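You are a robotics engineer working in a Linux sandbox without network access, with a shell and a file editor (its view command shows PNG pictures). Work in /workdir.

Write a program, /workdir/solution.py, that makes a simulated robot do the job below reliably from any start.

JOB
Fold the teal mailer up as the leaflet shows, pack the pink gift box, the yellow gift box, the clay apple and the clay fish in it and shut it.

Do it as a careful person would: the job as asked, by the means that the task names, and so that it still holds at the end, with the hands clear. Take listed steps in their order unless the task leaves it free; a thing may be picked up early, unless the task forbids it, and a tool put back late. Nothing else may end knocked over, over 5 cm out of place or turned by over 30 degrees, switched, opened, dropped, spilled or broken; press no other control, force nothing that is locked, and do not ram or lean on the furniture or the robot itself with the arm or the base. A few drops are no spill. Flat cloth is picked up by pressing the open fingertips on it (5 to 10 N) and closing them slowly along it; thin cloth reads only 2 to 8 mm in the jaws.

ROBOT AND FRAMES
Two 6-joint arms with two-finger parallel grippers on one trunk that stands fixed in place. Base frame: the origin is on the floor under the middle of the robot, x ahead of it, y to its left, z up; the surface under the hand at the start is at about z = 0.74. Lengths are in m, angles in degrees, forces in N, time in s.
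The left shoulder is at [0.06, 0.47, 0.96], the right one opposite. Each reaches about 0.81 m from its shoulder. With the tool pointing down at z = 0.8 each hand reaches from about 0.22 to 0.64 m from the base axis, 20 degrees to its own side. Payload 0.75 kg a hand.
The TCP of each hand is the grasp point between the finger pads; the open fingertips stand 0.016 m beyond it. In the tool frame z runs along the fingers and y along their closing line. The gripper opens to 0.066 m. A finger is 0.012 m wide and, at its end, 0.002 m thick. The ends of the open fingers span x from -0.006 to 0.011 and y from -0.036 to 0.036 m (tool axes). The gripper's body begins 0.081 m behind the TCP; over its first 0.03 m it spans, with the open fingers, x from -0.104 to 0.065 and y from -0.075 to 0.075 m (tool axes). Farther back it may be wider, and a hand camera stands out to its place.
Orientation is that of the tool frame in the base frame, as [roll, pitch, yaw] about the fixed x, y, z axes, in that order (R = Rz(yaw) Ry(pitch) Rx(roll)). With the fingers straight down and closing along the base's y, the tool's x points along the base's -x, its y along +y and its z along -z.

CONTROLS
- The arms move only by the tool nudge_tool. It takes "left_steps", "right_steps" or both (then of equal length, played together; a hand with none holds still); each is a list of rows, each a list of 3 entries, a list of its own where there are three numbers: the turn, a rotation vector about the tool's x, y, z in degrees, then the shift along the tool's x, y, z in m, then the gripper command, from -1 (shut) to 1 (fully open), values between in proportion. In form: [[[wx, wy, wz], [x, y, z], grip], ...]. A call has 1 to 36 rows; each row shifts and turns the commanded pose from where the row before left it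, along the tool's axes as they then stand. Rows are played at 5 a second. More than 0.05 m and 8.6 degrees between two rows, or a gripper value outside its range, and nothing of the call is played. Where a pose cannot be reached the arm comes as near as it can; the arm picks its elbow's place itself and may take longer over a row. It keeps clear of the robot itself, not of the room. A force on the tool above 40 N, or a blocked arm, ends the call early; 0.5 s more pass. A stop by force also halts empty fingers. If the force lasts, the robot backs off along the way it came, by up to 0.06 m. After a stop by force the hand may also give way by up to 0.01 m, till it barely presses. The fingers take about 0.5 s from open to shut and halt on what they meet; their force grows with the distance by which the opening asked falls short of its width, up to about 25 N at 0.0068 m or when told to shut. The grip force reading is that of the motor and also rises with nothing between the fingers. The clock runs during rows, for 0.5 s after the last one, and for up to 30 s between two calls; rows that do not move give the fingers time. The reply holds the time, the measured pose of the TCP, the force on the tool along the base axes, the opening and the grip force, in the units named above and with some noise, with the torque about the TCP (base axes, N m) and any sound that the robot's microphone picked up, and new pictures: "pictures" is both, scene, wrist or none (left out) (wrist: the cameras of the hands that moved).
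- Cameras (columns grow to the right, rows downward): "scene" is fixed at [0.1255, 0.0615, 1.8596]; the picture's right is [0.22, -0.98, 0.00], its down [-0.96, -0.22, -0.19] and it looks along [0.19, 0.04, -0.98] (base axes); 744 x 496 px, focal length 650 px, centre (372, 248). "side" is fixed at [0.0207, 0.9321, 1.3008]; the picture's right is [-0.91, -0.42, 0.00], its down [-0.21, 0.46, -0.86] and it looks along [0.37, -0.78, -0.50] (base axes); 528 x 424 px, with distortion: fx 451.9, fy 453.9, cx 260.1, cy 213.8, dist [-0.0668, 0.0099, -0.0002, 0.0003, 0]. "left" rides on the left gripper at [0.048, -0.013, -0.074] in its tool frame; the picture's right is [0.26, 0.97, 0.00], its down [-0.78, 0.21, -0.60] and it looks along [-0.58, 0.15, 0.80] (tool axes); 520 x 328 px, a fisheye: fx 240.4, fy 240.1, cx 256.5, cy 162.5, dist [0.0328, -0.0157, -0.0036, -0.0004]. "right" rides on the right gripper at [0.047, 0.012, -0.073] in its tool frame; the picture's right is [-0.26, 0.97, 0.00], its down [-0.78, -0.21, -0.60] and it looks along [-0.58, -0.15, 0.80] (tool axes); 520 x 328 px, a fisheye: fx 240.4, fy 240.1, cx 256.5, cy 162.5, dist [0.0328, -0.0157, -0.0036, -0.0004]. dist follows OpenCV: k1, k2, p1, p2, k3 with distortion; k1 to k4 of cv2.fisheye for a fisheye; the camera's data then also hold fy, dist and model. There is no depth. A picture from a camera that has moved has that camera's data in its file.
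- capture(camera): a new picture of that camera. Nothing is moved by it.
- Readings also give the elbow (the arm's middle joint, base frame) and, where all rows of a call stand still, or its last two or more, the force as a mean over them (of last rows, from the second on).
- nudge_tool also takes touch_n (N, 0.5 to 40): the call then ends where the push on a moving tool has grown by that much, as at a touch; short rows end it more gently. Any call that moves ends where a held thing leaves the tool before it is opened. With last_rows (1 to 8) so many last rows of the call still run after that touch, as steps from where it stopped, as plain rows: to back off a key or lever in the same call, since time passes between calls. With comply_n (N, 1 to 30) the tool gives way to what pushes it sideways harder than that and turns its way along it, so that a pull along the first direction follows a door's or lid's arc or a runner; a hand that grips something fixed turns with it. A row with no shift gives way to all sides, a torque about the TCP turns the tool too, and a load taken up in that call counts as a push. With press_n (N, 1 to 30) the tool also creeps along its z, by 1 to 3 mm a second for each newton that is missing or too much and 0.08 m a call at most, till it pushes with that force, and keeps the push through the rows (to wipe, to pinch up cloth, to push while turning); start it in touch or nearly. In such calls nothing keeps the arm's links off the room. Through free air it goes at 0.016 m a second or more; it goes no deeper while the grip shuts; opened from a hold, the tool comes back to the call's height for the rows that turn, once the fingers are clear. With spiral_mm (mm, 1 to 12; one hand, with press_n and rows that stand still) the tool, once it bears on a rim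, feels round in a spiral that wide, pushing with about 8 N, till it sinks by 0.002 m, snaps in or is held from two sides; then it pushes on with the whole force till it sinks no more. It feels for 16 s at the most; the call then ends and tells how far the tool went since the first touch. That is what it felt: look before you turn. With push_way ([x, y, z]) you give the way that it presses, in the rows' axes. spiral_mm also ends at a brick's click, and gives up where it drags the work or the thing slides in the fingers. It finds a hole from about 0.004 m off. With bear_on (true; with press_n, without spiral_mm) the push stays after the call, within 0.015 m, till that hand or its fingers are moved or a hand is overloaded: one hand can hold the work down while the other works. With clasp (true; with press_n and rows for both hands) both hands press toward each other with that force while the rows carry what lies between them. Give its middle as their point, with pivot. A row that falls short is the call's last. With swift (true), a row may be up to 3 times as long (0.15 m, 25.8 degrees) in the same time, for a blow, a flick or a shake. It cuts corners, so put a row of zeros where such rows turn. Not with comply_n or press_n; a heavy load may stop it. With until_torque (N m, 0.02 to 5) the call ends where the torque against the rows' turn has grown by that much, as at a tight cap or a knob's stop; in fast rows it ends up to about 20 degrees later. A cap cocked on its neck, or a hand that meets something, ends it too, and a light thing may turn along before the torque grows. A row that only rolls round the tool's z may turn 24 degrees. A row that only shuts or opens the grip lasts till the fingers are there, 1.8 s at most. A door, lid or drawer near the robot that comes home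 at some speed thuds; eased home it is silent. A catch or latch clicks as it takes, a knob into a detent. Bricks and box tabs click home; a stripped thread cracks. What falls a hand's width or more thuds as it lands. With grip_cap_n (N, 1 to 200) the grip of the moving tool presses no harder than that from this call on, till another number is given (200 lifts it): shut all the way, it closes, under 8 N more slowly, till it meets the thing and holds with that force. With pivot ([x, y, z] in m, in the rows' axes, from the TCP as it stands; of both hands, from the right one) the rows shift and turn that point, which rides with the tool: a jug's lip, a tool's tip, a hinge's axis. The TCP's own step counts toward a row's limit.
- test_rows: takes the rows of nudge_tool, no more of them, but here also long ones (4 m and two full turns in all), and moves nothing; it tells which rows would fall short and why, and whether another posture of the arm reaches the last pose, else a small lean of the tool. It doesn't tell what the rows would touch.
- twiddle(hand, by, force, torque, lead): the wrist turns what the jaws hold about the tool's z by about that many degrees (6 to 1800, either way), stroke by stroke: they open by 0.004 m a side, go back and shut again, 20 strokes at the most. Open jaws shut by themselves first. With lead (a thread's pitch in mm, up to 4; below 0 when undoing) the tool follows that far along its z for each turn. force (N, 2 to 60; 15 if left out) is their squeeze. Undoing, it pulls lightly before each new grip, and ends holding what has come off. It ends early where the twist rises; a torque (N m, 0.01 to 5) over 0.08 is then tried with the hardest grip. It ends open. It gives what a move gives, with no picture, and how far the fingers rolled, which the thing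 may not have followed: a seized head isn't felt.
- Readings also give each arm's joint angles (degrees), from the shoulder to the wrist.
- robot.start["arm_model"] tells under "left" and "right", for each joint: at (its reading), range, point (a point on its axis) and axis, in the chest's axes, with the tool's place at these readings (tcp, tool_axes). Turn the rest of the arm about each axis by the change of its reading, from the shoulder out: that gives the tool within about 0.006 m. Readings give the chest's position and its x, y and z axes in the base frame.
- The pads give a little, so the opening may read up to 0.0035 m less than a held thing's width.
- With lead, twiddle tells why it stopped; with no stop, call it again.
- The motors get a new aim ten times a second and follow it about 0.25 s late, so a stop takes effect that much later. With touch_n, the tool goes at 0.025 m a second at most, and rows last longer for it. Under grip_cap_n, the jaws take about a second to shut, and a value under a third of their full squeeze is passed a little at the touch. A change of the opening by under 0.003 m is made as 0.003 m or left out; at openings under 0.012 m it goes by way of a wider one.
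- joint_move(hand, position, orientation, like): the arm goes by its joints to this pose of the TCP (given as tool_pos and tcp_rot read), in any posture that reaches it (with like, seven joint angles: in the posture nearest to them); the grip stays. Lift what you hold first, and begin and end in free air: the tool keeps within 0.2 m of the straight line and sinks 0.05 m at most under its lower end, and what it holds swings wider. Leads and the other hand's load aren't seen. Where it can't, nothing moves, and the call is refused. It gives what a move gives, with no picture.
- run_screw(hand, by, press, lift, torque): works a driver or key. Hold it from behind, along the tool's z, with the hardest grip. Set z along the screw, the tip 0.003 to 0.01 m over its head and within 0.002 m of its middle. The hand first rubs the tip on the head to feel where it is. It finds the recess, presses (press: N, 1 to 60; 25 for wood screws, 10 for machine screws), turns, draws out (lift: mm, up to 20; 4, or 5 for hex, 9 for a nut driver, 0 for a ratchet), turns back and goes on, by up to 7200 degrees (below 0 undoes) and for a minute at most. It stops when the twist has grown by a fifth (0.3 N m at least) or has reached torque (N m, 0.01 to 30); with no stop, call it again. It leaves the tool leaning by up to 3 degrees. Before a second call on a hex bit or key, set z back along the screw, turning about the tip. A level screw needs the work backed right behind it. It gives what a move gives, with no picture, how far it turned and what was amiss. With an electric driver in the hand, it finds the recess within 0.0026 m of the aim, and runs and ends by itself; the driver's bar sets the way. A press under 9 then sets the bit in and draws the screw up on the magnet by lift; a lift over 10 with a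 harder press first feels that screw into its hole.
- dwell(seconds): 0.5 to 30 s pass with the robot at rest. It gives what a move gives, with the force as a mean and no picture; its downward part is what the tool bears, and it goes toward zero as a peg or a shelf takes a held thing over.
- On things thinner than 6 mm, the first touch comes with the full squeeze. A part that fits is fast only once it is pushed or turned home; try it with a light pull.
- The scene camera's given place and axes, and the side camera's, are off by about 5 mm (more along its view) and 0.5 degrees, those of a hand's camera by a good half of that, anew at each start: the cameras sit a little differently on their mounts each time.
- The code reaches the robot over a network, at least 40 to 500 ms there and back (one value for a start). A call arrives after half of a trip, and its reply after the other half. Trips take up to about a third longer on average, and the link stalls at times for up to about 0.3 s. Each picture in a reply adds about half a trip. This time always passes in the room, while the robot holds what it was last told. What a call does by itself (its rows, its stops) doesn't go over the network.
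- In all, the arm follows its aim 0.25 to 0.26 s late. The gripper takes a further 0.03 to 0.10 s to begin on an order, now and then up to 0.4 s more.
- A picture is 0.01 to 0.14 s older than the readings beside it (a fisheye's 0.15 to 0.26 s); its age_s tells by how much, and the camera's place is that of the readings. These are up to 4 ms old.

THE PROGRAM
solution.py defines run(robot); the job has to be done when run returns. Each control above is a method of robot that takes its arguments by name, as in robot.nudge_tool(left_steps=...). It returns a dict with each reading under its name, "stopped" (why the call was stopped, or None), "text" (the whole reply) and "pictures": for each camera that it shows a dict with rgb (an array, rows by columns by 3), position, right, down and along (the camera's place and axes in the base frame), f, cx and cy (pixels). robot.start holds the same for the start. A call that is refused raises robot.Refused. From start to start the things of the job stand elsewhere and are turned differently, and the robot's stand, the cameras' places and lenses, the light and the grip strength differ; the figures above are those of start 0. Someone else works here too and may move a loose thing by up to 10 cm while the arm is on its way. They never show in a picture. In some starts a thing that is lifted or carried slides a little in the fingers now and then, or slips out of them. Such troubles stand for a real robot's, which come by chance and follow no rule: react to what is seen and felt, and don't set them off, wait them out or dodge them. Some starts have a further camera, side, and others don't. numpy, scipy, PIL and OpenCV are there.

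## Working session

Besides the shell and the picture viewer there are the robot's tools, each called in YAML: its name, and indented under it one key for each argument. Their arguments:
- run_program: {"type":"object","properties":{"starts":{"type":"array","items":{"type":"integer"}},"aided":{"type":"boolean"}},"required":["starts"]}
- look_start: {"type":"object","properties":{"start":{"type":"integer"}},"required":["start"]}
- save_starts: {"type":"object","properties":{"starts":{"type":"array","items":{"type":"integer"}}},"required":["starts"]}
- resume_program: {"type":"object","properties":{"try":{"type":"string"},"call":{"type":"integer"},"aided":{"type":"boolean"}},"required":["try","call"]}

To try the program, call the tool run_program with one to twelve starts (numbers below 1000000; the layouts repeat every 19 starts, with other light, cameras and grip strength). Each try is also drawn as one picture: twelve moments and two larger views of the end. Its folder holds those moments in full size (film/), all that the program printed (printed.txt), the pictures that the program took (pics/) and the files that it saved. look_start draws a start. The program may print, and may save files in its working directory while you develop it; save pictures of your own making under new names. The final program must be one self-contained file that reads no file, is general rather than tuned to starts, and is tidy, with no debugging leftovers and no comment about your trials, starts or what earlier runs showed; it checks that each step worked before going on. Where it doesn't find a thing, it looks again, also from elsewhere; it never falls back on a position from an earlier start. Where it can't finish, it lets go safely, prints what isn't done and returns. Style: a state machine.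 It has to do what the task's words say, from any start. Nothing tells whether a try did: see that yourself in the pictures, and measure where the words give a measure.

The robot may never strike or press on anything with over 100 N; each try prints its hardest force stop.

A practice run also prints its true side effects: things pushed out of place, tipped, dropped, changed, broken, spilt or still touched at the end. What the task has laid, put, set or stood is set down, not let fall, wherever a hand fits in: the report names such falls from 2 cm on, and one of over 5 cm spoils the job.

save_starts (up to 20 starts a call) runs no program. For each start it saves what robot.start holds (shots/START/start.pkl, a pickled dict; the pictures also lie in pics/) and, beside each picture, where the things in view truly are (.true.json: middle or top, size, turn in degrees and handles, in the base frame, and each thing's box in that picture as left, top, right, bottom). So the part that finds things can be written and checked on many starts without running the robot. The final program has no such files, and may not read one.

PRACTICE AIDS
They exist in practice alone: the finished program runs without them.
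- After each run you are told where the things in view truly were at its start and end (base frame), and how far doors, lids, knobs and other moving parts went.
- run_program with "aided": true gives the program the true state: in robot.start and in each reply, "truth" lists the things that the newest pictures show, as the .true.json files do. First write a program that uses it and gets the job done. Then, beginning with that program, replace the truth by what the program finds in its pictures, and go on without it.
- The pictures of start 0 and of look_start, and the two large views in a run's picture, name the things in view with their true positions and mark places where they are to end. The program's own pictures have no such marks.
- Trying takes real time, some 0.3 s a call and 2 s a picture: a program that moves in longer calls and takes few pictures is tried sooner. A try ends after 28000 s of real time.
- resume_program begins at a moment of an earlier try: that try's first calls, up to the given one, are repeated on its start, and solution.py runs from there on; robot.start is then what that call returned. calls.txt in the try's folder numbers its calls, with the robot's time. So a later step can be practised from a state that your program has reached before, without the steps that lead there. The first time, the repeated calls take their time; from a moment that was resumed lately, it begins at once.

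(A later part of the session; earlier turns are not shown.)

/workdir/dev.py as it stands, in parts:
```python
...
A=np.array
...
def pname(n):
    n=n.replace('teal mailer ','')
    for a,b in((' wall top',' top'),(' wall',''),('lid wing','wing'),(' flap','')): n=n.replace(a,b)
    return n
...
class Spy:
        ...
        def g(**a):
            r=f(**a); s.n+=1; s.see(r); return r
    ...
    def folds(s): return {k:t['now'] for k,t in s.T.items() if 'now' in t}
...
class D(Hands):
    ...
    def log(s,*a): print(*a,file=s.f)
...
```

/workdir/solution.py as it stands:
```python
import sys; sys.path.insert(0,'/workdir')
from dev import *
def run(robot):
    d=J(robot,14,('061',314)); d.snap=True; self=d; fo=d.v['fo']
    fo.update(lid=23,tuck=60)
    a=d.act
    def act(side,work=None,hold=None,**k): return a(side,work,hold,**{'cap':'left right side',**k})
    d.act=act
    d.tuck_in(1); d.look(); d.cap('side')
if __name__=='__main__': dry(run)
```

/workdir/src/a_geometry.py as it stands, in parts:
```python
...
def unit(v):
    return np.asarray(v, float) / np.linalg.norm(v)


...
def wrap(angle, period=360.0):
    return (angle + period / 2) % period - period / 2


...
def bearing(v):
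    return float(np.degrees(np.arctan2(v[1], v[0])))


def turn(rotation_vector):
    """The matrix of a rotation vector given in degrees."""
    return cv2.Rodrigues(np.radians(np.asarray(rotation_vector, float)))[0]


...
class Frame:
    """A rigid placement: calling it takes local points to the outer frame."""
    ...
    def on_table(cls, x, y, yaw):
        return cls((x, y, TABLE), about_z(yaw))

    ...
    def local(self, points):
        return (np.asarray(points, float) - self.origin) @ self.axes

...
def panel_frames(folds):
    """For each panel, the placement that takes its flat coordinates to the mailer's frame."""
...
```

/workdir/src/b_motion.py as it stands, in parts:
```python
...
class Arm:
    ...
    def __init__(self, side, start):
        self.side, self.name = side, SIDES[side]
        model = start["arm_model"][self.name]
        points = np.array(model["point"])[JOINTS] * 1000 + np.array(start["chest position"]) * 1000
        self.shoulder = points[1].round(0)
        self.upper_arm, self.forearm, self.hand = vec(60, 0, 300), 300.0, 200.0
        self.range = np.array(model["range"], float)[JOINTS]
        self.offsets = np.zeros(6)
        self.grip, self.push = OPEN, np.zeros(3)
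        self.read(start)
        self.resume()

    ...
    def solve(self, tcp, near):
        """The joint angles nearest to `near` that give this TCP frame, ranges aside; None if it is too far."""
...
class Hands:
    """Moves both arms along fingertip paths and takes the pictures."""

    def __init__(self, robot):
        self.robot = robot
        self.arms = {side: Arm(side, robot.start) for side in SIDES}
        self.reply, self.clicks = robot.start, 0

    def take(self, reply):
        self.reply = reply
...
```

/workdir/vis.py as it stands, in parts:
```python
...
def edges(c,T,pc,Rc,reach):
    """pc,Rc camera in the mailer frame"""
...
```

View /workdir/view/p.png

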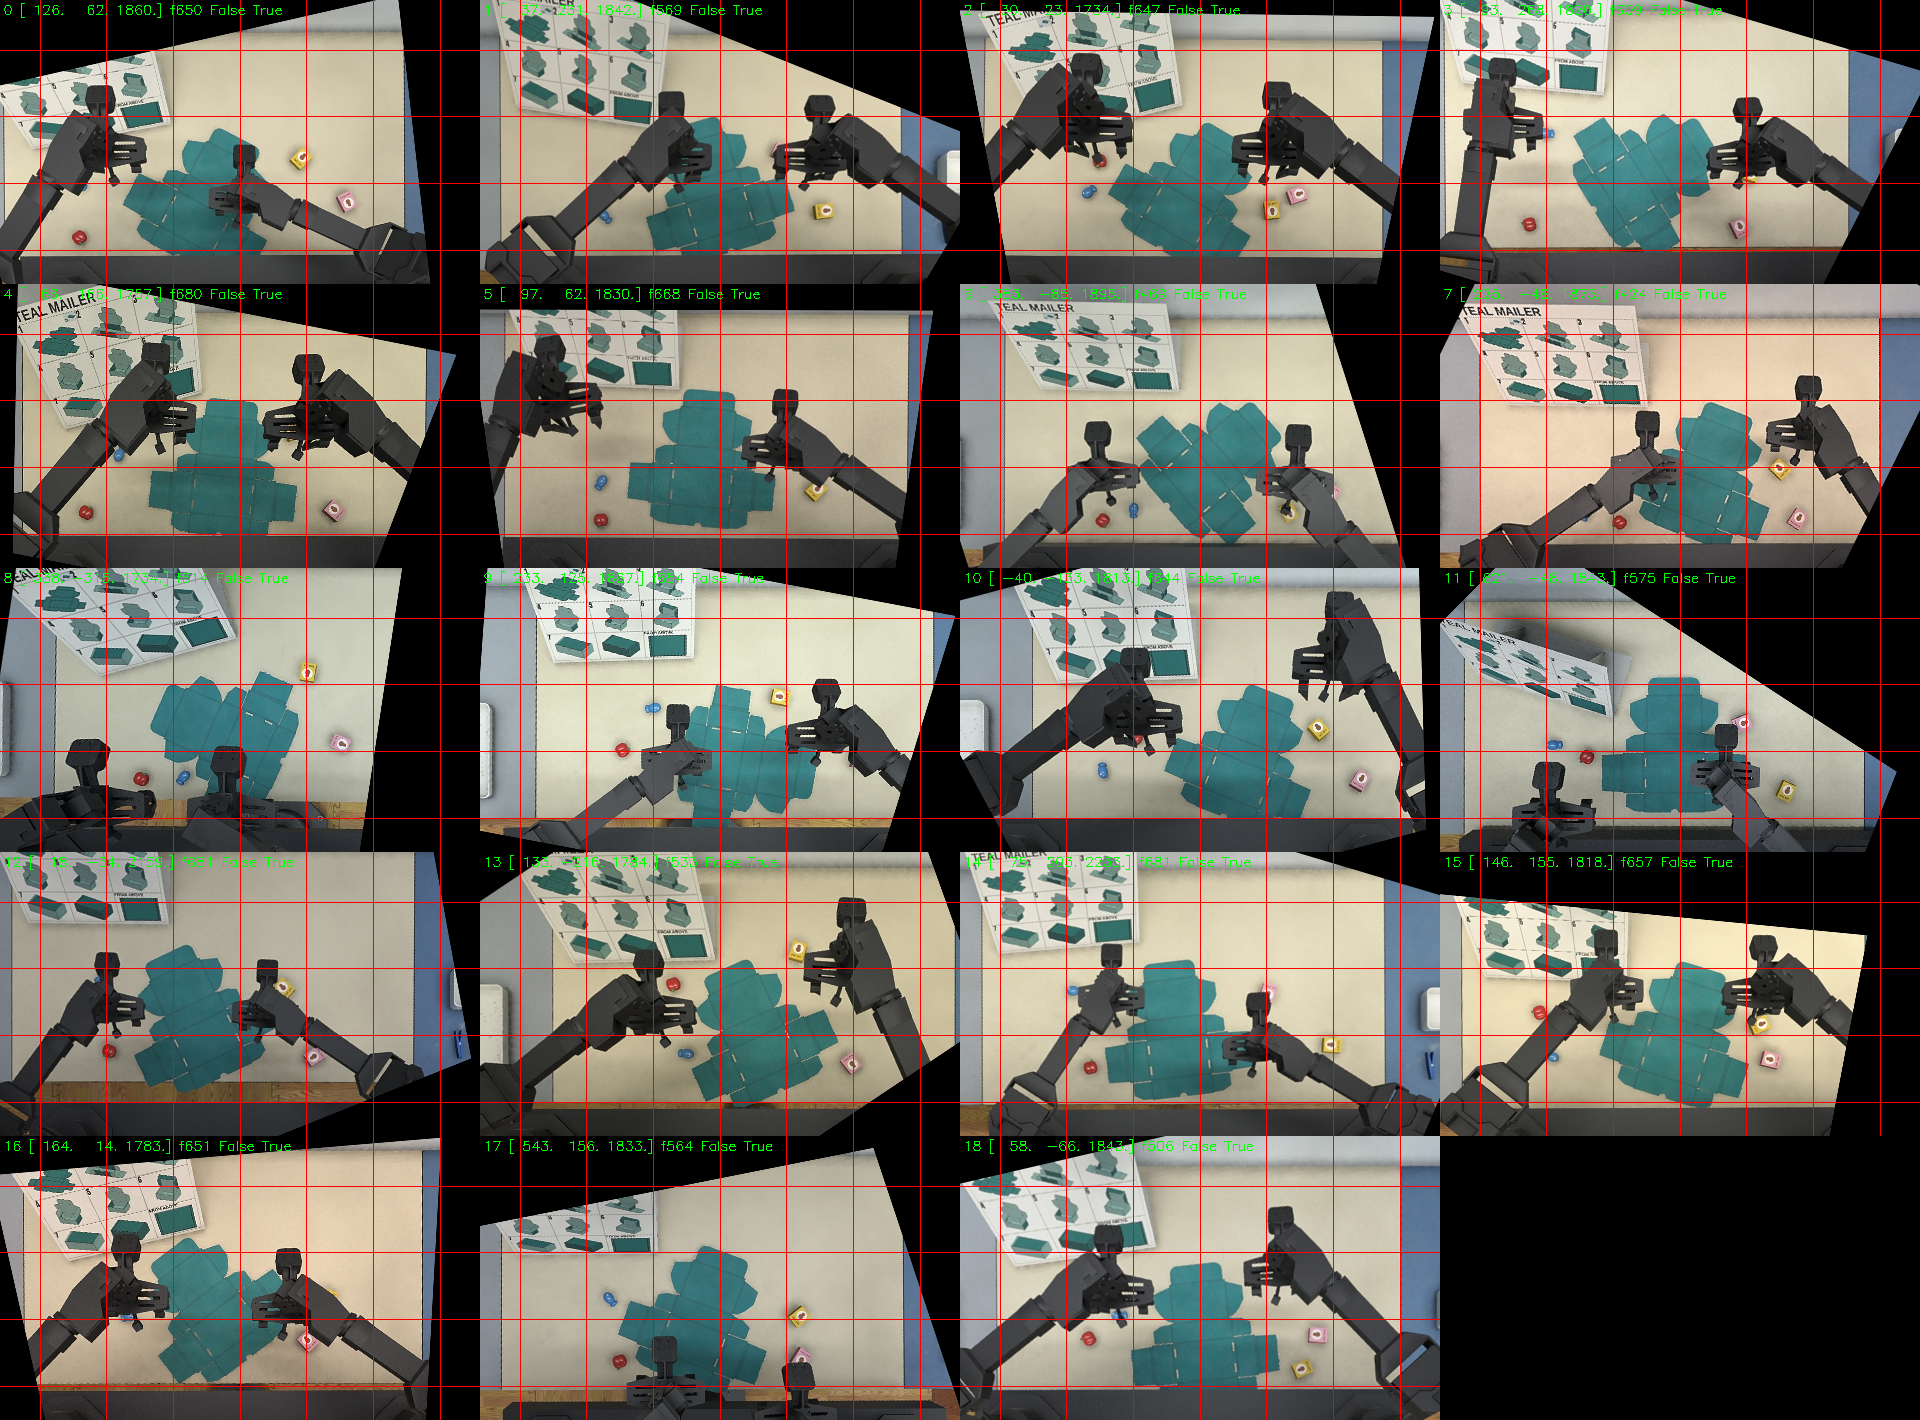

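```bash
cd /workdir
cat > src/c_seeing.py <<'E'


# ---------------------------------------------------------------- pictures

BEIGE = vec(215, 205, 170)               # each picture's colours are scaled so that the table has this one
THING_HEIGHT = 19.0

Thing = namedtuple("Thing", "hue width length square")
Thing.__doc__ = "Bounds on the logs of green over red and of blue over green, the size, and whether it is a box."
THINGS = {
    "pink gift box": Thing(((-0.85, -0.2), (-0.08, 0.35)), 42, 52, True),
    "yellow gift box": Thing(((-0.42, 0.02), (-3, -0.62)), 42, 52, True),
    "clay fish": Thing(((0.22, 1.5), (0.24, 1.0)), 29, 48, False),
    "clay apple": Thing(((-3, -0.7), (-0.45, 0.3)), 38, 41, False),
}
Sighting = namedtuple("Sighting", "place heading")


def table_grid(centre, reach, cell, height=0.0):
    """Points on a level plane: x grows with the row and y with the column."""
    x, y = np.meshgrid(*(np.arange(-r, r + 0.1, cell) + c for c, r in zip(centre, reach)), indexing="ij")
    return np.stack([x, y, np.full_like(x, TABLE + height)], -1)


def nudge(values):
    """The small placement made of a shift and a rotation vector."""
    return Frame(values[:3], turn(values[3:]))


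def edge_samples(spacing=7.0):
    """Points along all panels' edges, in flat coordinates: the points, the edges' directions and the panels."""
    rows = []
    for number, panel in enumerate(PANELS.values()):
        for a, b in zip(panel.outline, np.roll(panel.outline, -1, 0)):
            count = int(np.ceil(np.linalg.norm(b - a) / spacing))
            rows += [(a + (b - a) * k / count, unit(b - a), number, k > 0) for k in range(count)]
    return tuple(np.array(column) for column in zip(*rows))


EDGE_POINTS, EDGE_WAYS, EDGE_PANELS, NO_CORNER = edge_samples()


class Shape:
    """The mailer at some place and with some folds."""

    def __init__(self, mailer, folds):
        self.mailer, self.folds = mailer, folds
        frames = [mailer @ frame for frame in panel_frames(folds).values()]
        self.origins, self.axes = np.array([f.origin for f in frames]), np.array([f.axes for f in frames])

    def __call__(self, points, panels=EDGE_PANELS):
        return np.einsum("nij,nj->ni", self.axes[panels], points) + self.origins[panels]

    def changed(self, change):
        """A copy with amounts added to x, y and yaw, and to folds by their names."""
        x, y = self.mailer.origin[:2] + [change.get("x", 0), change.get("y", 0)]
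        return Shape(Frame.on_table(x, y, self.mailer.yaw + change.get("yaw", 0)),
                     {name: self.folds.get(name, 0.0) + change.get(name, 0) for name in PANELS})


class View:
    """A picture with its lens, its camera's place in the base frame, and what its pixels show."""

    def __init__(self, picture):
        self.given = self.pose = Frame(np.array(picture["position"]) * 1000, Rotation.from_matrix(
            np.column_stack([picture["right"], picture["down"], picture["along"]])).as_matrix())
        self.focal, self.centre = vec(picture["f"], picture.get("fy", picture["f"])), vec(picture["cx"], picture["cy"])
        self.lens = picture["dist"] if picture.get("model") == "fisheye" else None
        rgb = cv2.GaussianBlur(picture["rgb"].astype(np.float32), (0, 0), 0.8)
        colours = self.sample(rgb, table_grid((390, 0), (110, 480), 8)).reshape(-1, 3)
        colours = colours[colours[:, 0] > 0.8 * np.percentile(colours[:, 0], 97)]
        rgb *= BEIGE / (np.median(colours, 0) if len(colours) else BEIGE)
        self.red = rgb[..., 0]
        self.hue = np.diff(np.log(rgb + 6), axis=2)
        self.teal = self.shows(((0.36, 3), (-0.22, 0.2)))
        self.dark = (rgb.max(2) < 88) & ~self.teal
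        self.table = self.shows(((-0.16, 0.08), (-0.34, -0.08))) & ~self.dark
        self.evidence = self.teal - 1.0 * ((self.red > 80) & ~self.teal)

    def shows(self, bounds):
        low, high = np.transpose(bounds)
        return np.all((self.hue > low) & (self.hue < high), axis=2)

    def project(self, points, pose=None):
        """The columns and rows at which points show; whole numbers are the middles of pixels."""
        p = (pose or self.pose).local(points)
        across = np.hypot(p[..., 0], p[..., 1]) + 1e-9
        if self.lens is None:
            radius = across / np.maximum(p[..., 2], 1)
        else:
            angle = np.minimum(np.arctan2(across, p[..., 2]), 1.35)
            radius = angle * np.polyval([*self.lens[::-1], 1], angle ** 2)
        return p[..., :2] * (radius / across)[..., None] * self.focal + self.centre - 0.5

    def sample(self, image, points):
        """The values that an image of this view has at a grid of points."""
        return self.pick(image, self.project(points))

    @staticmethod
    def pick(image, pixels):
        return cv2.remap(image.astype(np.float32), pixels.astype(np.float32), None, cv2.INTER_LINEAR)

    def draw(self, shape):
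        """The pixels that a shape would cover."""
        mask = np.zeros(self.red.shape, np.uint8)
        pixels = np.round(self.project(shape(EDGE_POINTS)) * 8).astype(np.int32)
        for outline in np.split(pixels, np.flatnonzero(np.diff(EDGE_PANELS)) + 1):
            cv2.fillPoly(mask, [outline], 1, shift=3)
        return mask

    def score(self, shape):
        """How many more teal pixels than other bright ones the shape covers, as an area in mm2."""
        scale = np.linalg.norm(self.pose.origin - shape.mailer.origin) / self.focal[0]
        return cv2.sumElems(cv2.copyTo(self.evidence, self.draw(shape)))[0] * scale ** 2

    def misfit(self, shape):
        """The share of the shape's pixels that are not teal, plus that of teal ones which stick out of it."""
        mask = self.draw(shape)
        inner, outer = cv2.erode(mask, np.ones((5, 5))) > 0, cv2.dilate(mask, np.ones((5, 5))) > 0
        blobs = cv2.connectedComponents(self.teal.astype(np.uint8))[1]
        joined = np.isin(blobs, blobs[inner & self.teal])
        wrong = np.sum(inner & self.table) + np.sum(joined & ~outer)
        return wrong / max(np.sum(inner & self.teal), 1)

    def marks(self, shape, reach):
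        """Pairs points of the shape's outline with the nearest edges from teal to bright in the picture.

        Gives the points and their panels, and the edges' pixels and normals.
        """
        middle = self.project(shape(EDGE_POINTS))
        along = self.project(shape(EDGE_POINTS + EDGE_WAYS)) - middle
        normals = along[:, ::-1] * (1, -1) / (np.linalg.norm(along, axis=1)[:, None] + 1e-9)
        covered = self.pick(self.draw(shape), middle[:, None] + normals[:, None] * vec(-2.2, 2.2)[:, None]) > 0.5
        normals[covered[:, 1]] *= -1
        face = np.sign(np.sum((self.project(shape(EDGE_POINTS + UP)) - middle) * normals, 1))
        points = EDGE_POINTS + face[:, None] * UP * BOARD / 2
        keep = (covered[:, 0] != covered[:, 1]) & NO_CORNER
        points, panels, normals = points[keep], EDGE_PANELS[keep], normals[keep]
        if not len(points):
            return points, panels, normals, normals
        steps = np.arange(-reach - 3, reach + 3.1, 0.5)
        start = self.project(shape(points, panels))
        lines = start[:, None] + normals[:, None] * steps[:, None]
        teal, red = self.pick(self.teal, lines), self.pick(self.red, lines)
        valid = (teal[:, :-12] > 0.5) & (teal[:, 12:] < 0.5) & (red[:, 12:] > np.maximum(red[:, :-12] + 35, 80))
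        strength = valid * (red[:, 8:-4] - red[:, 4:-8]) / (1 + (steps[6:-6] / reach) ** 2)
        around = strength.argmax(1)[:, None] + np.arange(13)
        rise = np.maximum(np.diff(np.take_along_axis(red, around, 1)), 0) ** 2 + 1e-9
        pixels = start + normals * (np.sum(rise * (steps[around[:, 1:]] - 0.25), 1) / rise.sum(1))[:, None]
        found = strength.max(1) > 10
        return points[found], panels[found], pixels[found], normals[found]

    def spot(self, name, centre=(430, 0), reach=(250, 590), level=0.0, cell=2.0):
        """Finds one of the things around a place, on a level; gives its middle and the way of its length."""
        thing = THINGS[name]
        colour = self.shows(thing.hue) & ~self.dark
        heights = (1, THING_HEIGHT - 1) if thing.square else (7, 12)
        grids = [table_grid(centre, reach, cell, level + height) for height in heights]
        low, high = (self.sample(colour, grid) > 0.5 for grid in grids)
        plain = self.sample(self.table | self.teal, grids[0]) > 0.5
        hidden = self.sample(1 - self.dark, grids[0]) < 0.5
        count, blobs, stats, _ = cv2.connectedComponentsWithStats(
            cv2.morphologyEx((low | high).astype(np.uint8), cv2.MORPH_CLOSE, disc(4 / cell)))
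        found = []
        for blob in 1 + np.flatnonzero(stats[1:, cv2.CC_STAT_AREA] * cell ** 2 > 350):
            seen = hull(low & (blobs == blob)), hull(high & (blobs == blob))
            footprint, whole = seen[0] & seen[1], seen[0] | seen[1]
            points = grids[0][footprint > 0][:, :2]
            area = thing.width * thing.length * (1 if thing.square else 0.75)
            fullness = len(points) * cell ** 2 / area
            rim = cv2.dilate(whole, disc(9 / cell)) > cv2.dilate(whole, disc(3 / cell))
            if not 0.55 < fullness < 1.4 or np.mean(plain[rim]) < 0.4:
                continue
            middle, sides, angle = cv2.minAreaRect(points.astype(np.float32))
            way = angle + 90 * (sides[1] > sides[0])
            if not thing.square:
                middle, way = points.mean(0), bearing(np.linalg.eigh(np.cov(points.T))[1][:, 1])
            found.append((abs(fullness - 1) + np.mean(hidden[rim]), Sighting(vec(*middle, TABLE + level), way)))
        return min(found, key=lambda pair: pair[0])[1] if found else None


def disc(radius):
    return cv2.getStructuringElement(cv2.MORPH_ELLIPSE, (2 * int(round(radius)) + 1,) * 2)


def hull(mask):
    filled = np.zeros(mask.shape, np.uint8)
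    if mask.any():
        cv2.fillConvexPoly(filled, cv2.convexHull(cv2.findNonZero(mask.astype(np.uint8))), 1)
    return filled


def search(view, shape, turns, reach):
    """The best of all places within `reach` for the shape, turned by each of `turns`."""
    for _ in range(2):
        grid = table_grid(shape.mailer.origin[:2], (330 + reach,) * 2, 5.0)
        evidence, margin, options = view.sample(view.evidence, grid), int(reach / 5), []
        for yaw in turns:
            pattern = view.sample(view.draw(shape.changed({"yaw": yaw})), grid[margin:-margin, margin:-margin])
            _, score, _, (column, row) = cv2.minMaxLoc(cv2.matchTemplate(evidence, pattern, cv2.TM_CCORR))
            options.append((score, 5 * (row - margin), 5 * (column - margin), yaw))
        shape = shape.changed(dict(zip(("x", "y", "yaw"), max(options)[1:])))
        turns, reach = range(-4, 5, 2), 30
    return shape


def fit_edges(views, arrange, spreads, reaches):
    """Adjusts unknowns, each expected within its spread of zero, until the outlines lie on the pictures' edges.

    `arrange` turns the unknowns into the shape and the cameras' poses. Gives the unknowns, what is left of their
    spreads, and the share of the outline's points that fit well.
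    """
    def misses(values):
        shape, poses = arrange(values * spreads)
        return np.concatenate([np.sum((view.project(shape(points, panels), pose) - pixels) * normals, 1)
                               for view, pose, (points, panels, pixels, normals) in zip(views, poses, marks)])

    values, identity = np.zeros(len(spreads)), np.eye(len(spreads))
    for reach in reaches:
        shape, poses = arrange(values * spreads)
        for view, pose in zip(views, poses):
            view.pose = pose
        marks = [view.marks(shape, reach) for view in views]
        left = misses(values)
        slopes = np.column_stack([(misses(values + row / 50) - left) * 50 for row in identity])
        for _ in range(8):
            weighted = slopes.T * 0.25 / (max(reach / 5, 0.7) ** 2 + left ** 2)
            certainty = weighted @ slopes + identity
            step = -np.linalg.solve(certainty, weighted @ left + values)
            values, left = values + step, left + slopes @ step
    good = np.sum(np.abs(left) < 1.5) / max(len(left), 30)
    return values * spreads, np.sqrt(np.diag(np.linalg.inv(certainty))) * spreads, good


def follow(views, shape, loose, ranges):
    """Finds the shape again: folds in `ranges` may lie anywhere in theirs, those in `loose` near their values."""
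    def best(name, changes):
        scores = [sum(view.score(shape.changed({name: change})) for view in views) - 2 * abs(change)
                  for change in changes]
        return shape.changed({name: changes[int(np.argmax(scores))]})

    for stride in (8, 4):
        for name, (low, high) in ranges.items():
            shape = best(name, np.r_[0, np.arange(low, high + 1, stride) - shape.folds.get(name, 0)])
        for name, size in (("x", 0.5), ("y", 0.5), ("yaw", 0.25)):
            shape = best(name, np.arange(-4, 5) * stride * size)
    spreads = {"x": 6, "y": 6, "yaw": 3, **loose, **dict.fromkeys(ranges, 8)}
    poses = [view.pose for view in views]
    values, doubts, _ = fit_edges(views, lambda v: (shape.changed(dict(zip(spreads, v))), poses),
                                  np.array(list(spreads.values()), float), (12, 8, 5, 3, 3))
    return shape.changed(dict(zip(spreads, values))), dict(zip(spreads, doubts))
E
cat > t1.py <<'E'
from dev import *
import time
ims=[]
for i in range(19):
    st=pickle.load(open(f'shots/{i}/start.pkl','rb')); t=time.time(); v=View(st['pictures']['scene'])
    T={t['name']:t for f in glob.glob(f'shots/{i}/pics/*.true.json') for t in (lambda j:j if isinstance(j,list) else j['things'])(json.load(open(f)))}
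    s=search(v,Shape(Frame.on_table(360,0,-90),{}),range(-180,180,6),250); s,d=follow([v],s,{},{}); m=T['teal mailer']
    o='%2d err %s %.1f misfit %.3f'%(i,(s.mailer.origin[:2]-A(m['centre'][:2])*1e3).round(),wrap(s.mailer.yaw-m['yaw']),v.misfit(s))
    for n in THINGS:
        for c in('scene','left','right'):
            w=v if c=='scene' else View(st['pictures'][c]); g=w.spot(n)
            if g: o+=' %s%s%s%d'%(n.replace('clay ','')[0],c[0].upper(),(g.place[:2]-A(T[n]['centre'][:2])*1e3).round().astype(int).tolist(),wrap(g.heading-T[n]['yaw']-90*(n!='clay apple'),180))
    print(o.replace(', ',','),'%.1fs'%(time.time()-t))
    im=np.zeros(v.red.shape+(3,),np.uint8)+128; im[v.dark]=0; im[v.table]=(170,205,215); im[v.teal]=(128,128,0)
    for n,c in zip(THINGS,((255,0,255),(0,255,255),(255,0,0),(0,0,255))): im[v.shows(THINGS[n].hue)&~v.dark]=c
    ims.append(cv2.resize(im,(490,327),interpolation=cv2.INTER_AREA))
ims.append(ims[0]*0); cv2.imwrite('view/p.png',np.vstack([np.hstack(ims[k:k+4]) for k in range(0,20,4)]))
E
python3 t1.py
```

```text
 0 err [4. 7.] 0.4 misfit 0.003 pS[7,6]0 pR[20,-5]0 yS[6,6]0 yL[-1,8]0 aS[1,7]-12 aL[13,-2]-1 1.0s
 1 err [-3.  6.] 0.4 misfit 0.004 pL[13,5]-1 pR[12,-2]3 yS[-1,6]-6 yL[12,27]-6 yR[11,-11]1 fL[21,5]2 aL[25,5]-2 aR[-4,3]-31 0.9s
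 2 err [-11.   2.] -0.2 misfit 0.003 pS[-12,0]-1 pR[7,-9]0 yS[-11,1]-7 yR[4,-7]0 fS[-11,1]3 aS[-13,-2]21 aL[-9,8]-12 aR[-4,-1]-22 0.8s
 3 err [13.  1.] -0.4 misfit 0.003 pS[13,-4]1 pR[-1,7]1 aS[8,3]-17 0.9s
 4 err [ 9. -0.] -0.0 misfit 0.002 pS[9,-6]0 pR[-4,-8]-4 yL[18,3]4 yR[2,-14]-1 fS[6,3]2 fL[-14,-1]4 aS[8,2]-1 aL[-17,-12]15 0.9s
 5 err [ 6. -3.] -0.3 misfit 0.003 pR[3,10]5 yS[4,-8]0 yR[8,1]5 fS[7,-3]-3 fL[36,41]-6 aS[6,-3]-20 0.9s
 6 err [ 1. -4.] -0.2 misfit 0.002 pR[1,0]1 aS[4,-7]-7 0.9s
 7 err [-2.  1.] -0.2 misfit 0.000 pS[-1,1]-1 yS[-1,2]0 yL[2,-14]4 yR[2,-4]0 fL[-21,-12]3 aS[-3,1]24 0.9s
 8 err [ 7. -1.] -0.4 misfit 0.003 pS[1,-2]-1 pL[-21,-20]-4 pR[0,15]1 yS[5,-5]0 yR[-5,24]2 fS[6,3]-1 fL[-7,-7]-3 fR[-19,18]2 aS[8,5]-13 aL[-2,-8]3 aR[-24,23]13 0.8s
 9 err [-1.  5.] 0.1 misfit 0.002 pR[20,-19]-2 yS[-3,6]1 yR[28,-10]0 aS[-2,4]-6 aL[-15,-26]-6 aR[15,-40]25 0.8s
10 err [-1.  7.] -0.3 misfit 0.003 pS[1,8]1 pR[-2,8]4 yS[-1,8]-2 yL[-11,-25]3 yR[-9,16]3 fS[-2,4]0 aL[-6,-17]-8 0.9s
11 err [1. 0.] 0.1 misfit 0.001 pS[1,-1]1 pL[7,12]4 pR[5,9]1 yS[1,0]2 yR[10,10]2 fS[3,-3]3 fL[-8,8]7 aS[2,-1]-4 aL[-5,6]3 0.9s
12 err [ 13. -14.] 0.2 misfit 0.003 pS[13,-17]-1 pR[3,-11]3 yL[-6,12]13 yR[-6,1]3 aS[14,-15]-9 aL[-17,-5]-7 0.9s
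13 err [ 2. -1.] 0.1 misfit 0.003 pS[1,-2]0 yS[3,-2]0 yR[-20,-3]1 fL[4,6]-1 aS[2,0]-16 aL[4,-4]-18 aR[-41,-33]-17 0.8s
14 err [-3.  1.] -0.3 misfit 0.004 pS[1,-1]0 pL[9,17]3 pR[-19,14]-1 yS[-2,-3]4 yR[-27,28]4 aS[-5,2]2 aR[6,42]-14 0.9s
15 err [5. 1.] 0.6 misfit 0.002 pS[7,-5]0 pR[6,-9]0 yS[-4,-5]-23 yR[9,-7]0 fL[-6,-3]-3 aS[5,3]-7 aL[-11,-11]-11 0.8s
16 err [8. 2.] 0.1 misfit 0.002 pS[10,2]3 pR[2,-14]3 yL[6,20]3 fL[-3,9]1 aL[-4,10]7 aR[16,-48]7 1.0s
17 err [-8.  3.] -0.3 misfit 0.001 pS[-7,-2]2 pL[-5,8]-12 pR[4,-27]-2 yS[-8,1]0 yL[-9,5]-1 yR[4,-29]-1 fS[-9,3]7 fL[4,3]3 aS[-10,4]-8 aL[2,7]-4 aR[16,-41]-19 0.8s
18 err [5. 2.] 0.3 misfit 0.003 pS[6,1]4 pR[-11,19]-3 yS[5,1]0 aS[4,6]0 aL[-14,-14]-13 0.9s
```

View /workdir/view/p.png

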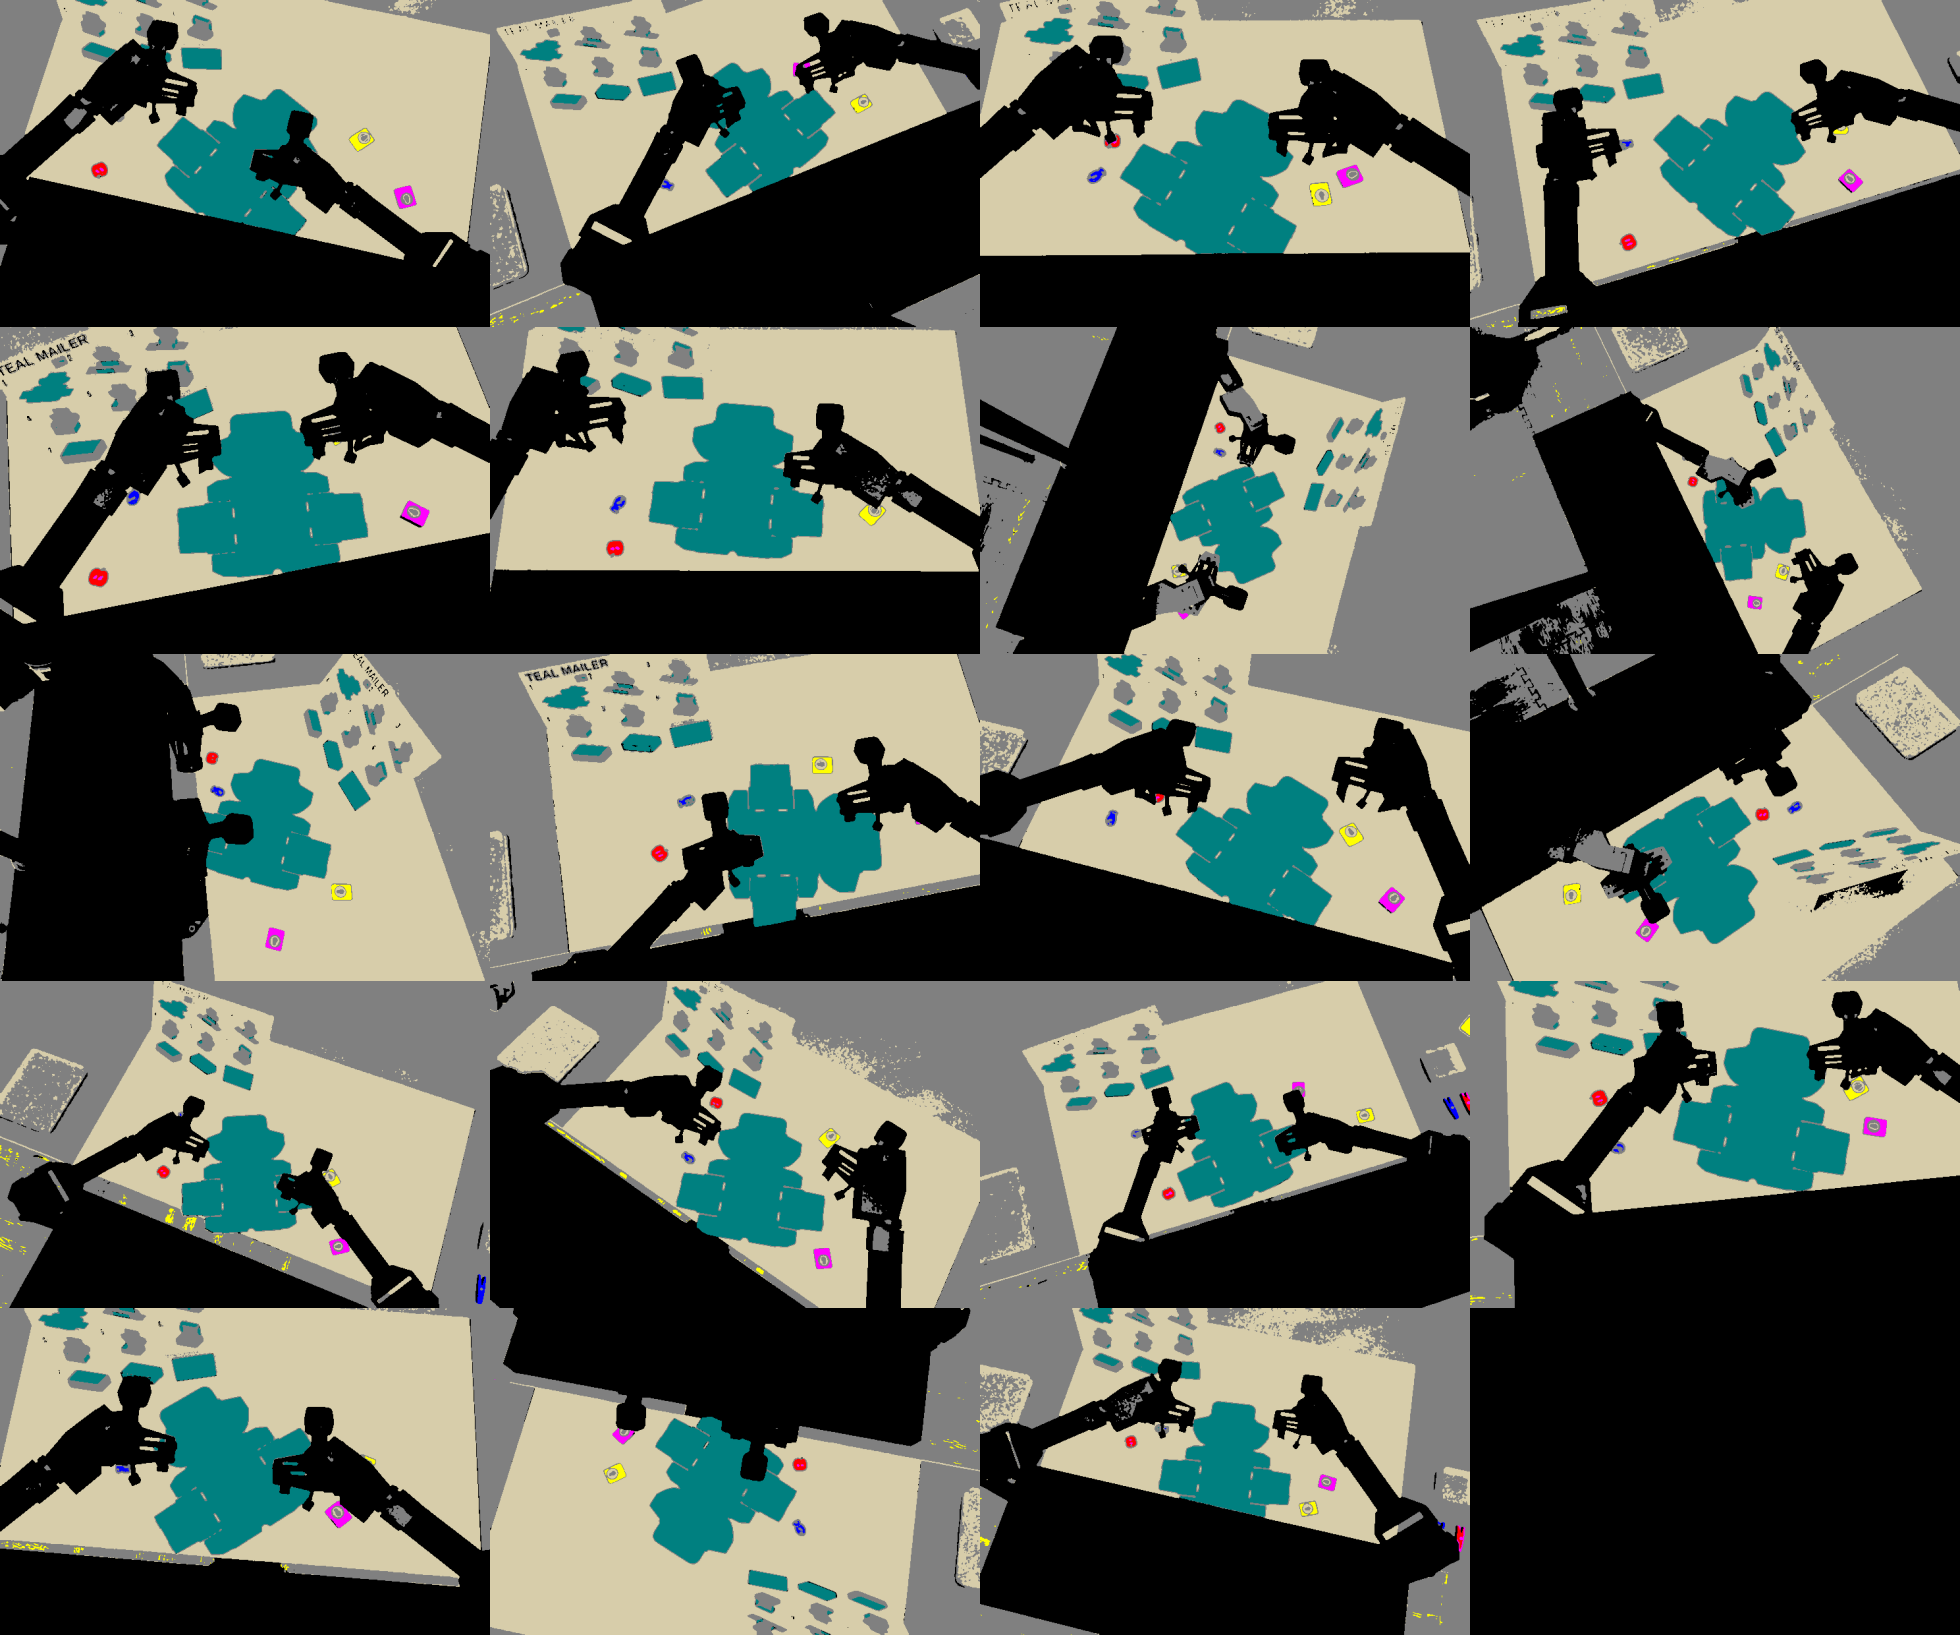

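```bash
cd /workdir && cat > t2.py <<'E'
from dev import *
np.set_printoptions(precision=2,suppress=True,linewidth=200)
H={k:[] for k in [*THINGS,'teal']}; ims=[]
for i in range(19):
    st=pickle.load(open(f'shots/{i}/start.pkl','rb'))
    for c in('scene','left','right'):
        v=View(st['pictures'][c]); j=json.load(open(f'shots/{i}/pics/000_{c}.true.json')); j=j if isinstance(j,list) else j['things']
        m=cv2.erode(v.teal.astype(np.uint8),np.ones((5,5)))>0
        if m.sum()>2000: H['teal'].append(np.percentile(v.hue[m],[2,50,98],axis=0).T.ravel())
        for t in j:
            if t['name'] in THINGS:
                l,tp,r,b=[max(0,x) for x in t['box']]; m=np.zeros_like(v.teal); m[tp:b,l:r]=1; m&=~v.table&~v.dark
                m=cv2.erode(m.astype(np.uint8),np.ones((3,3)))>0
                if m.sum()>40: H[t['name']].append(np.percentile(v.hue[m],[10,50,90],axis=0).T.ravel())
for k,h in H.items(): h=A(h); print(k,len(h),'\n',np.percentile(h,[3,50,97],axis=0))
E
python3 t2.py; python3 -c "
from dev import *
st=pickle.load(open('shots/0/start.pkl','rb')); print(Arm(1,st).range,Arm(-1,st).range)
for i in range(19):
    st=pickle.load(open(f'shots/{i}/start.pkl','rb')); print(i,*[(Arm(s,st).pose.origin.round(),Arm(s,st).joints.round()) for s in (1,-1)])
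" | sed 's/array//g; s/ \+/ /g; s/\.//g'; cat runs/041*/solution.py | head -30
```

```text
[[-175 175]
 [-104 70]
 [ 2 178]
 [-175 175]
 [-105 126]
 [-175 175]] [[-175 175]
 [-104 70]
 [ 2 178]
 [-175 175]
 [-105 126]
 [-175 175]]
0 (([285, 5, 928]), ([64, 38, 55, 0, 88, 64])) (([ 351, 272, 1048]), ([34, -1, 90, 0, 91, 34]))
1 (([ 330, -116, 997]), ([52, 18, 74, 0, 88, 52])) (([ 308, 170, 1045]), ([50, 7, 82, 0, 93, 50]))
2 (([ 327, -127, 1008]), ([52, 16, 76, -0, 89, 52])) (([ 358, 211, 1029]), ([41, 8, 83, -0, 90, 41]))
3 (([346, -51, 953]), ([55, 33, 60, -0, 89, 55])) (([ 391, 438, 1011]), ([ 6, -4, 101, -0, 84, 6]))
4 (([ 346, -56, 1016]), ([ 55, 33, 48, 0, 101, 55])) (([ 349, 225, 1034]), ([40, 5, 86, -0, 90, 40]))
5 (([ 334, -101, 976]), ([53, 22, 73, -0, 86, 53])) (([ 400, 319, 1031]), ([24, 3, 88, 0, 89, 24]))
6 (([ 356, -213, 1042]), ([41, 7, 81, -0, 92, 41])) (([371, 186, 987]), ([42, 13, 83, -0, 84, 42]))
7 (([ 412, -271, 983]), ([29, 10, 88, -0, 82, 29])) (([345, 59, 984]), ([55, 31, 57, -0, 94, 55]))
8 (([ 259, -122, 1052]), ([60, 9, 77, -0, 95, 60])) (([ 269, 99, 1056]), ([60, 14, 69, -0, 98, 60]))
9 (([ 376, -176, 972]), ([43, 16, 83, -0, 82, 43])) (([325, 129, 968]), ([52, 16, 83, 0, 82, 51]))
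10 (([ 383, -306, 1053]), ([27, 2, 86, 0, 93, 27])) (([ 281, 56, 1055]), ([ 62, 25, 53, -0, 103, 61]))
11 (([ 400, -105, 948]), ([47, 31, 64, 0, 87, 47])) (([ 353, 220, 1046]), ([40, 6, 83, -0, 92, 40]))
12 (([345, -57, 973]), ([55, 31, 58, 0, 92, 55])) (([352, 299, 993]), ([ 30, -2, 102, -0, 81, 30]))
13 (([ 410, -310, 1046]), ([24, 6, 82, -0, 93, 24])) (([346, 53, 995]), ([55, 33, 51, 0, 97, 55]))
14 (([ 277, -69, 1037]), ([61, 21, 63, -0, 97, 61])) (([404, 253, 995]), ([32, 11, 86, -0, 85, 32]))
15 (([ 398, -115, 949]), ([46, 29, 67, -0, 86, 46])) (([408, 207, 962]), ([37, 17, 83, -0, 81, 37]))
16 (([336, -97, 969]), ([53, 23, 73, -0, 85, 53])) (([352, 220, 999]), ([40, 6, 91, 0, 84, 40]))
17 (([ 275, -79, 1053]), ([ 61, 19, 62, 0, 100, 61])) (([ 311, 162, 1016]), ([50, 8, 85, 0, 88, 50]))
18 (([ 371, -187, 999]), ([42, 13, 81, -0, 86, 42])) (([ 321, 143, 1029]), ([51, 12, 77, -0, 92, 51]))
import sys; sys.path.insert(0,'/workdir')
from dev import *
def run(robot):
    d=J(robot,14,('020',6)); d.snap=True; d.look()
    d.act(1,[Way(V(200,0,130))],[Way(V(-200,0,130))])
    R={s:tool(90,25,90+90*s) for s in SIDES}
    d.mv('over',{s:[Way(V(s*125,10,100),R[s],SHUT)] for s in SIDES},by_joints=True)
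    d.mv('dn',{s:[Way(V(s*125,10,15)),Way(V(s*125,10,3),push=V(0,0,-5))] for s in SIDES},step=15)
    d.F=Frame.on_table(381,0,-90)
    d.mv('drag',{s:[Way(V(s*125,10,3),R[s],push=V(0,3,-5))] for s in SIDES},step=5)
    d.mv('up',{s:[Way(V(s*125,10,90),push=Z),Way(V(s*240,-20,130))] for s in SIDES}); d.look()
    if d.dry: d.F=Frame.on_table(378,0,-90)
    d.raise_front(); d.raise_back(); d.fold_ears(1); d.fold_ears(-1); d.straighten_walls(1)
if __name__=='__main__': dry(run)Traceback (most recent call last):
  File "/workdir/t2.py", line 12, in <module>
    l,tp,r,b=[max(0,x) for x in t['box']]; m=np.zeros_like(v.teal); m[tp:b,l:r]=1; m&=~v.table&~v.dark
                                ~^^^^^^^
KeyError: 'box'
```

```bash
cd /workdir && sed -i "s/if t\['name'\] in THINGS:/if t['name'] in THINGS and 'box' in t:/" t2.py; python3 t2.py
```

```text
pink gift box 43 
 [[-0.4  -0.32 -0.22 -0.09 -0.03  0.01]
 [-0.36 -0.3  -0.17 -0.05  0.    0.02]
 [-0.3  -0.22 -0.04 -0.03  0.02  0.03]]
yellow gift box 45 
 [[-0.22 -0.17 -0.13 -1.16 -0.93 -0.68]
 [-0.19 -0.15 -0.12 -1.   -0.86 -0.61]
 [-0.15 -0.12 -0.1  -0.85 -0.74 -0.54]]
clay fish 43 
 [[0.2  0.34 0.44 0.08 0.18 0.23]
 [0.25 0.4  0.51 0.13 0.23 0.27]
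 [0.29 0.46 0.54 0.16 0.25 0.29]]
clay apple 40 
 [[-1.12 -1.   -0.63 -0.37 -0.2  -0.13]
 [-1.06 -0.91 -0.56 -0.22 -0.16 -0.09]
 [-0.99 -0.81 -0.4  -0.19 -0.14 -0.07]]
teal 57 
 [[ 0.54  0.65  0.72 -0.1  -0.05 -0.04]
 [ 0.59  0.68  0.74 -0.09 -0.04 -0.03]
 [ 0.61  0.69  0.77 -0.04 -0.03 -0.01]]
```

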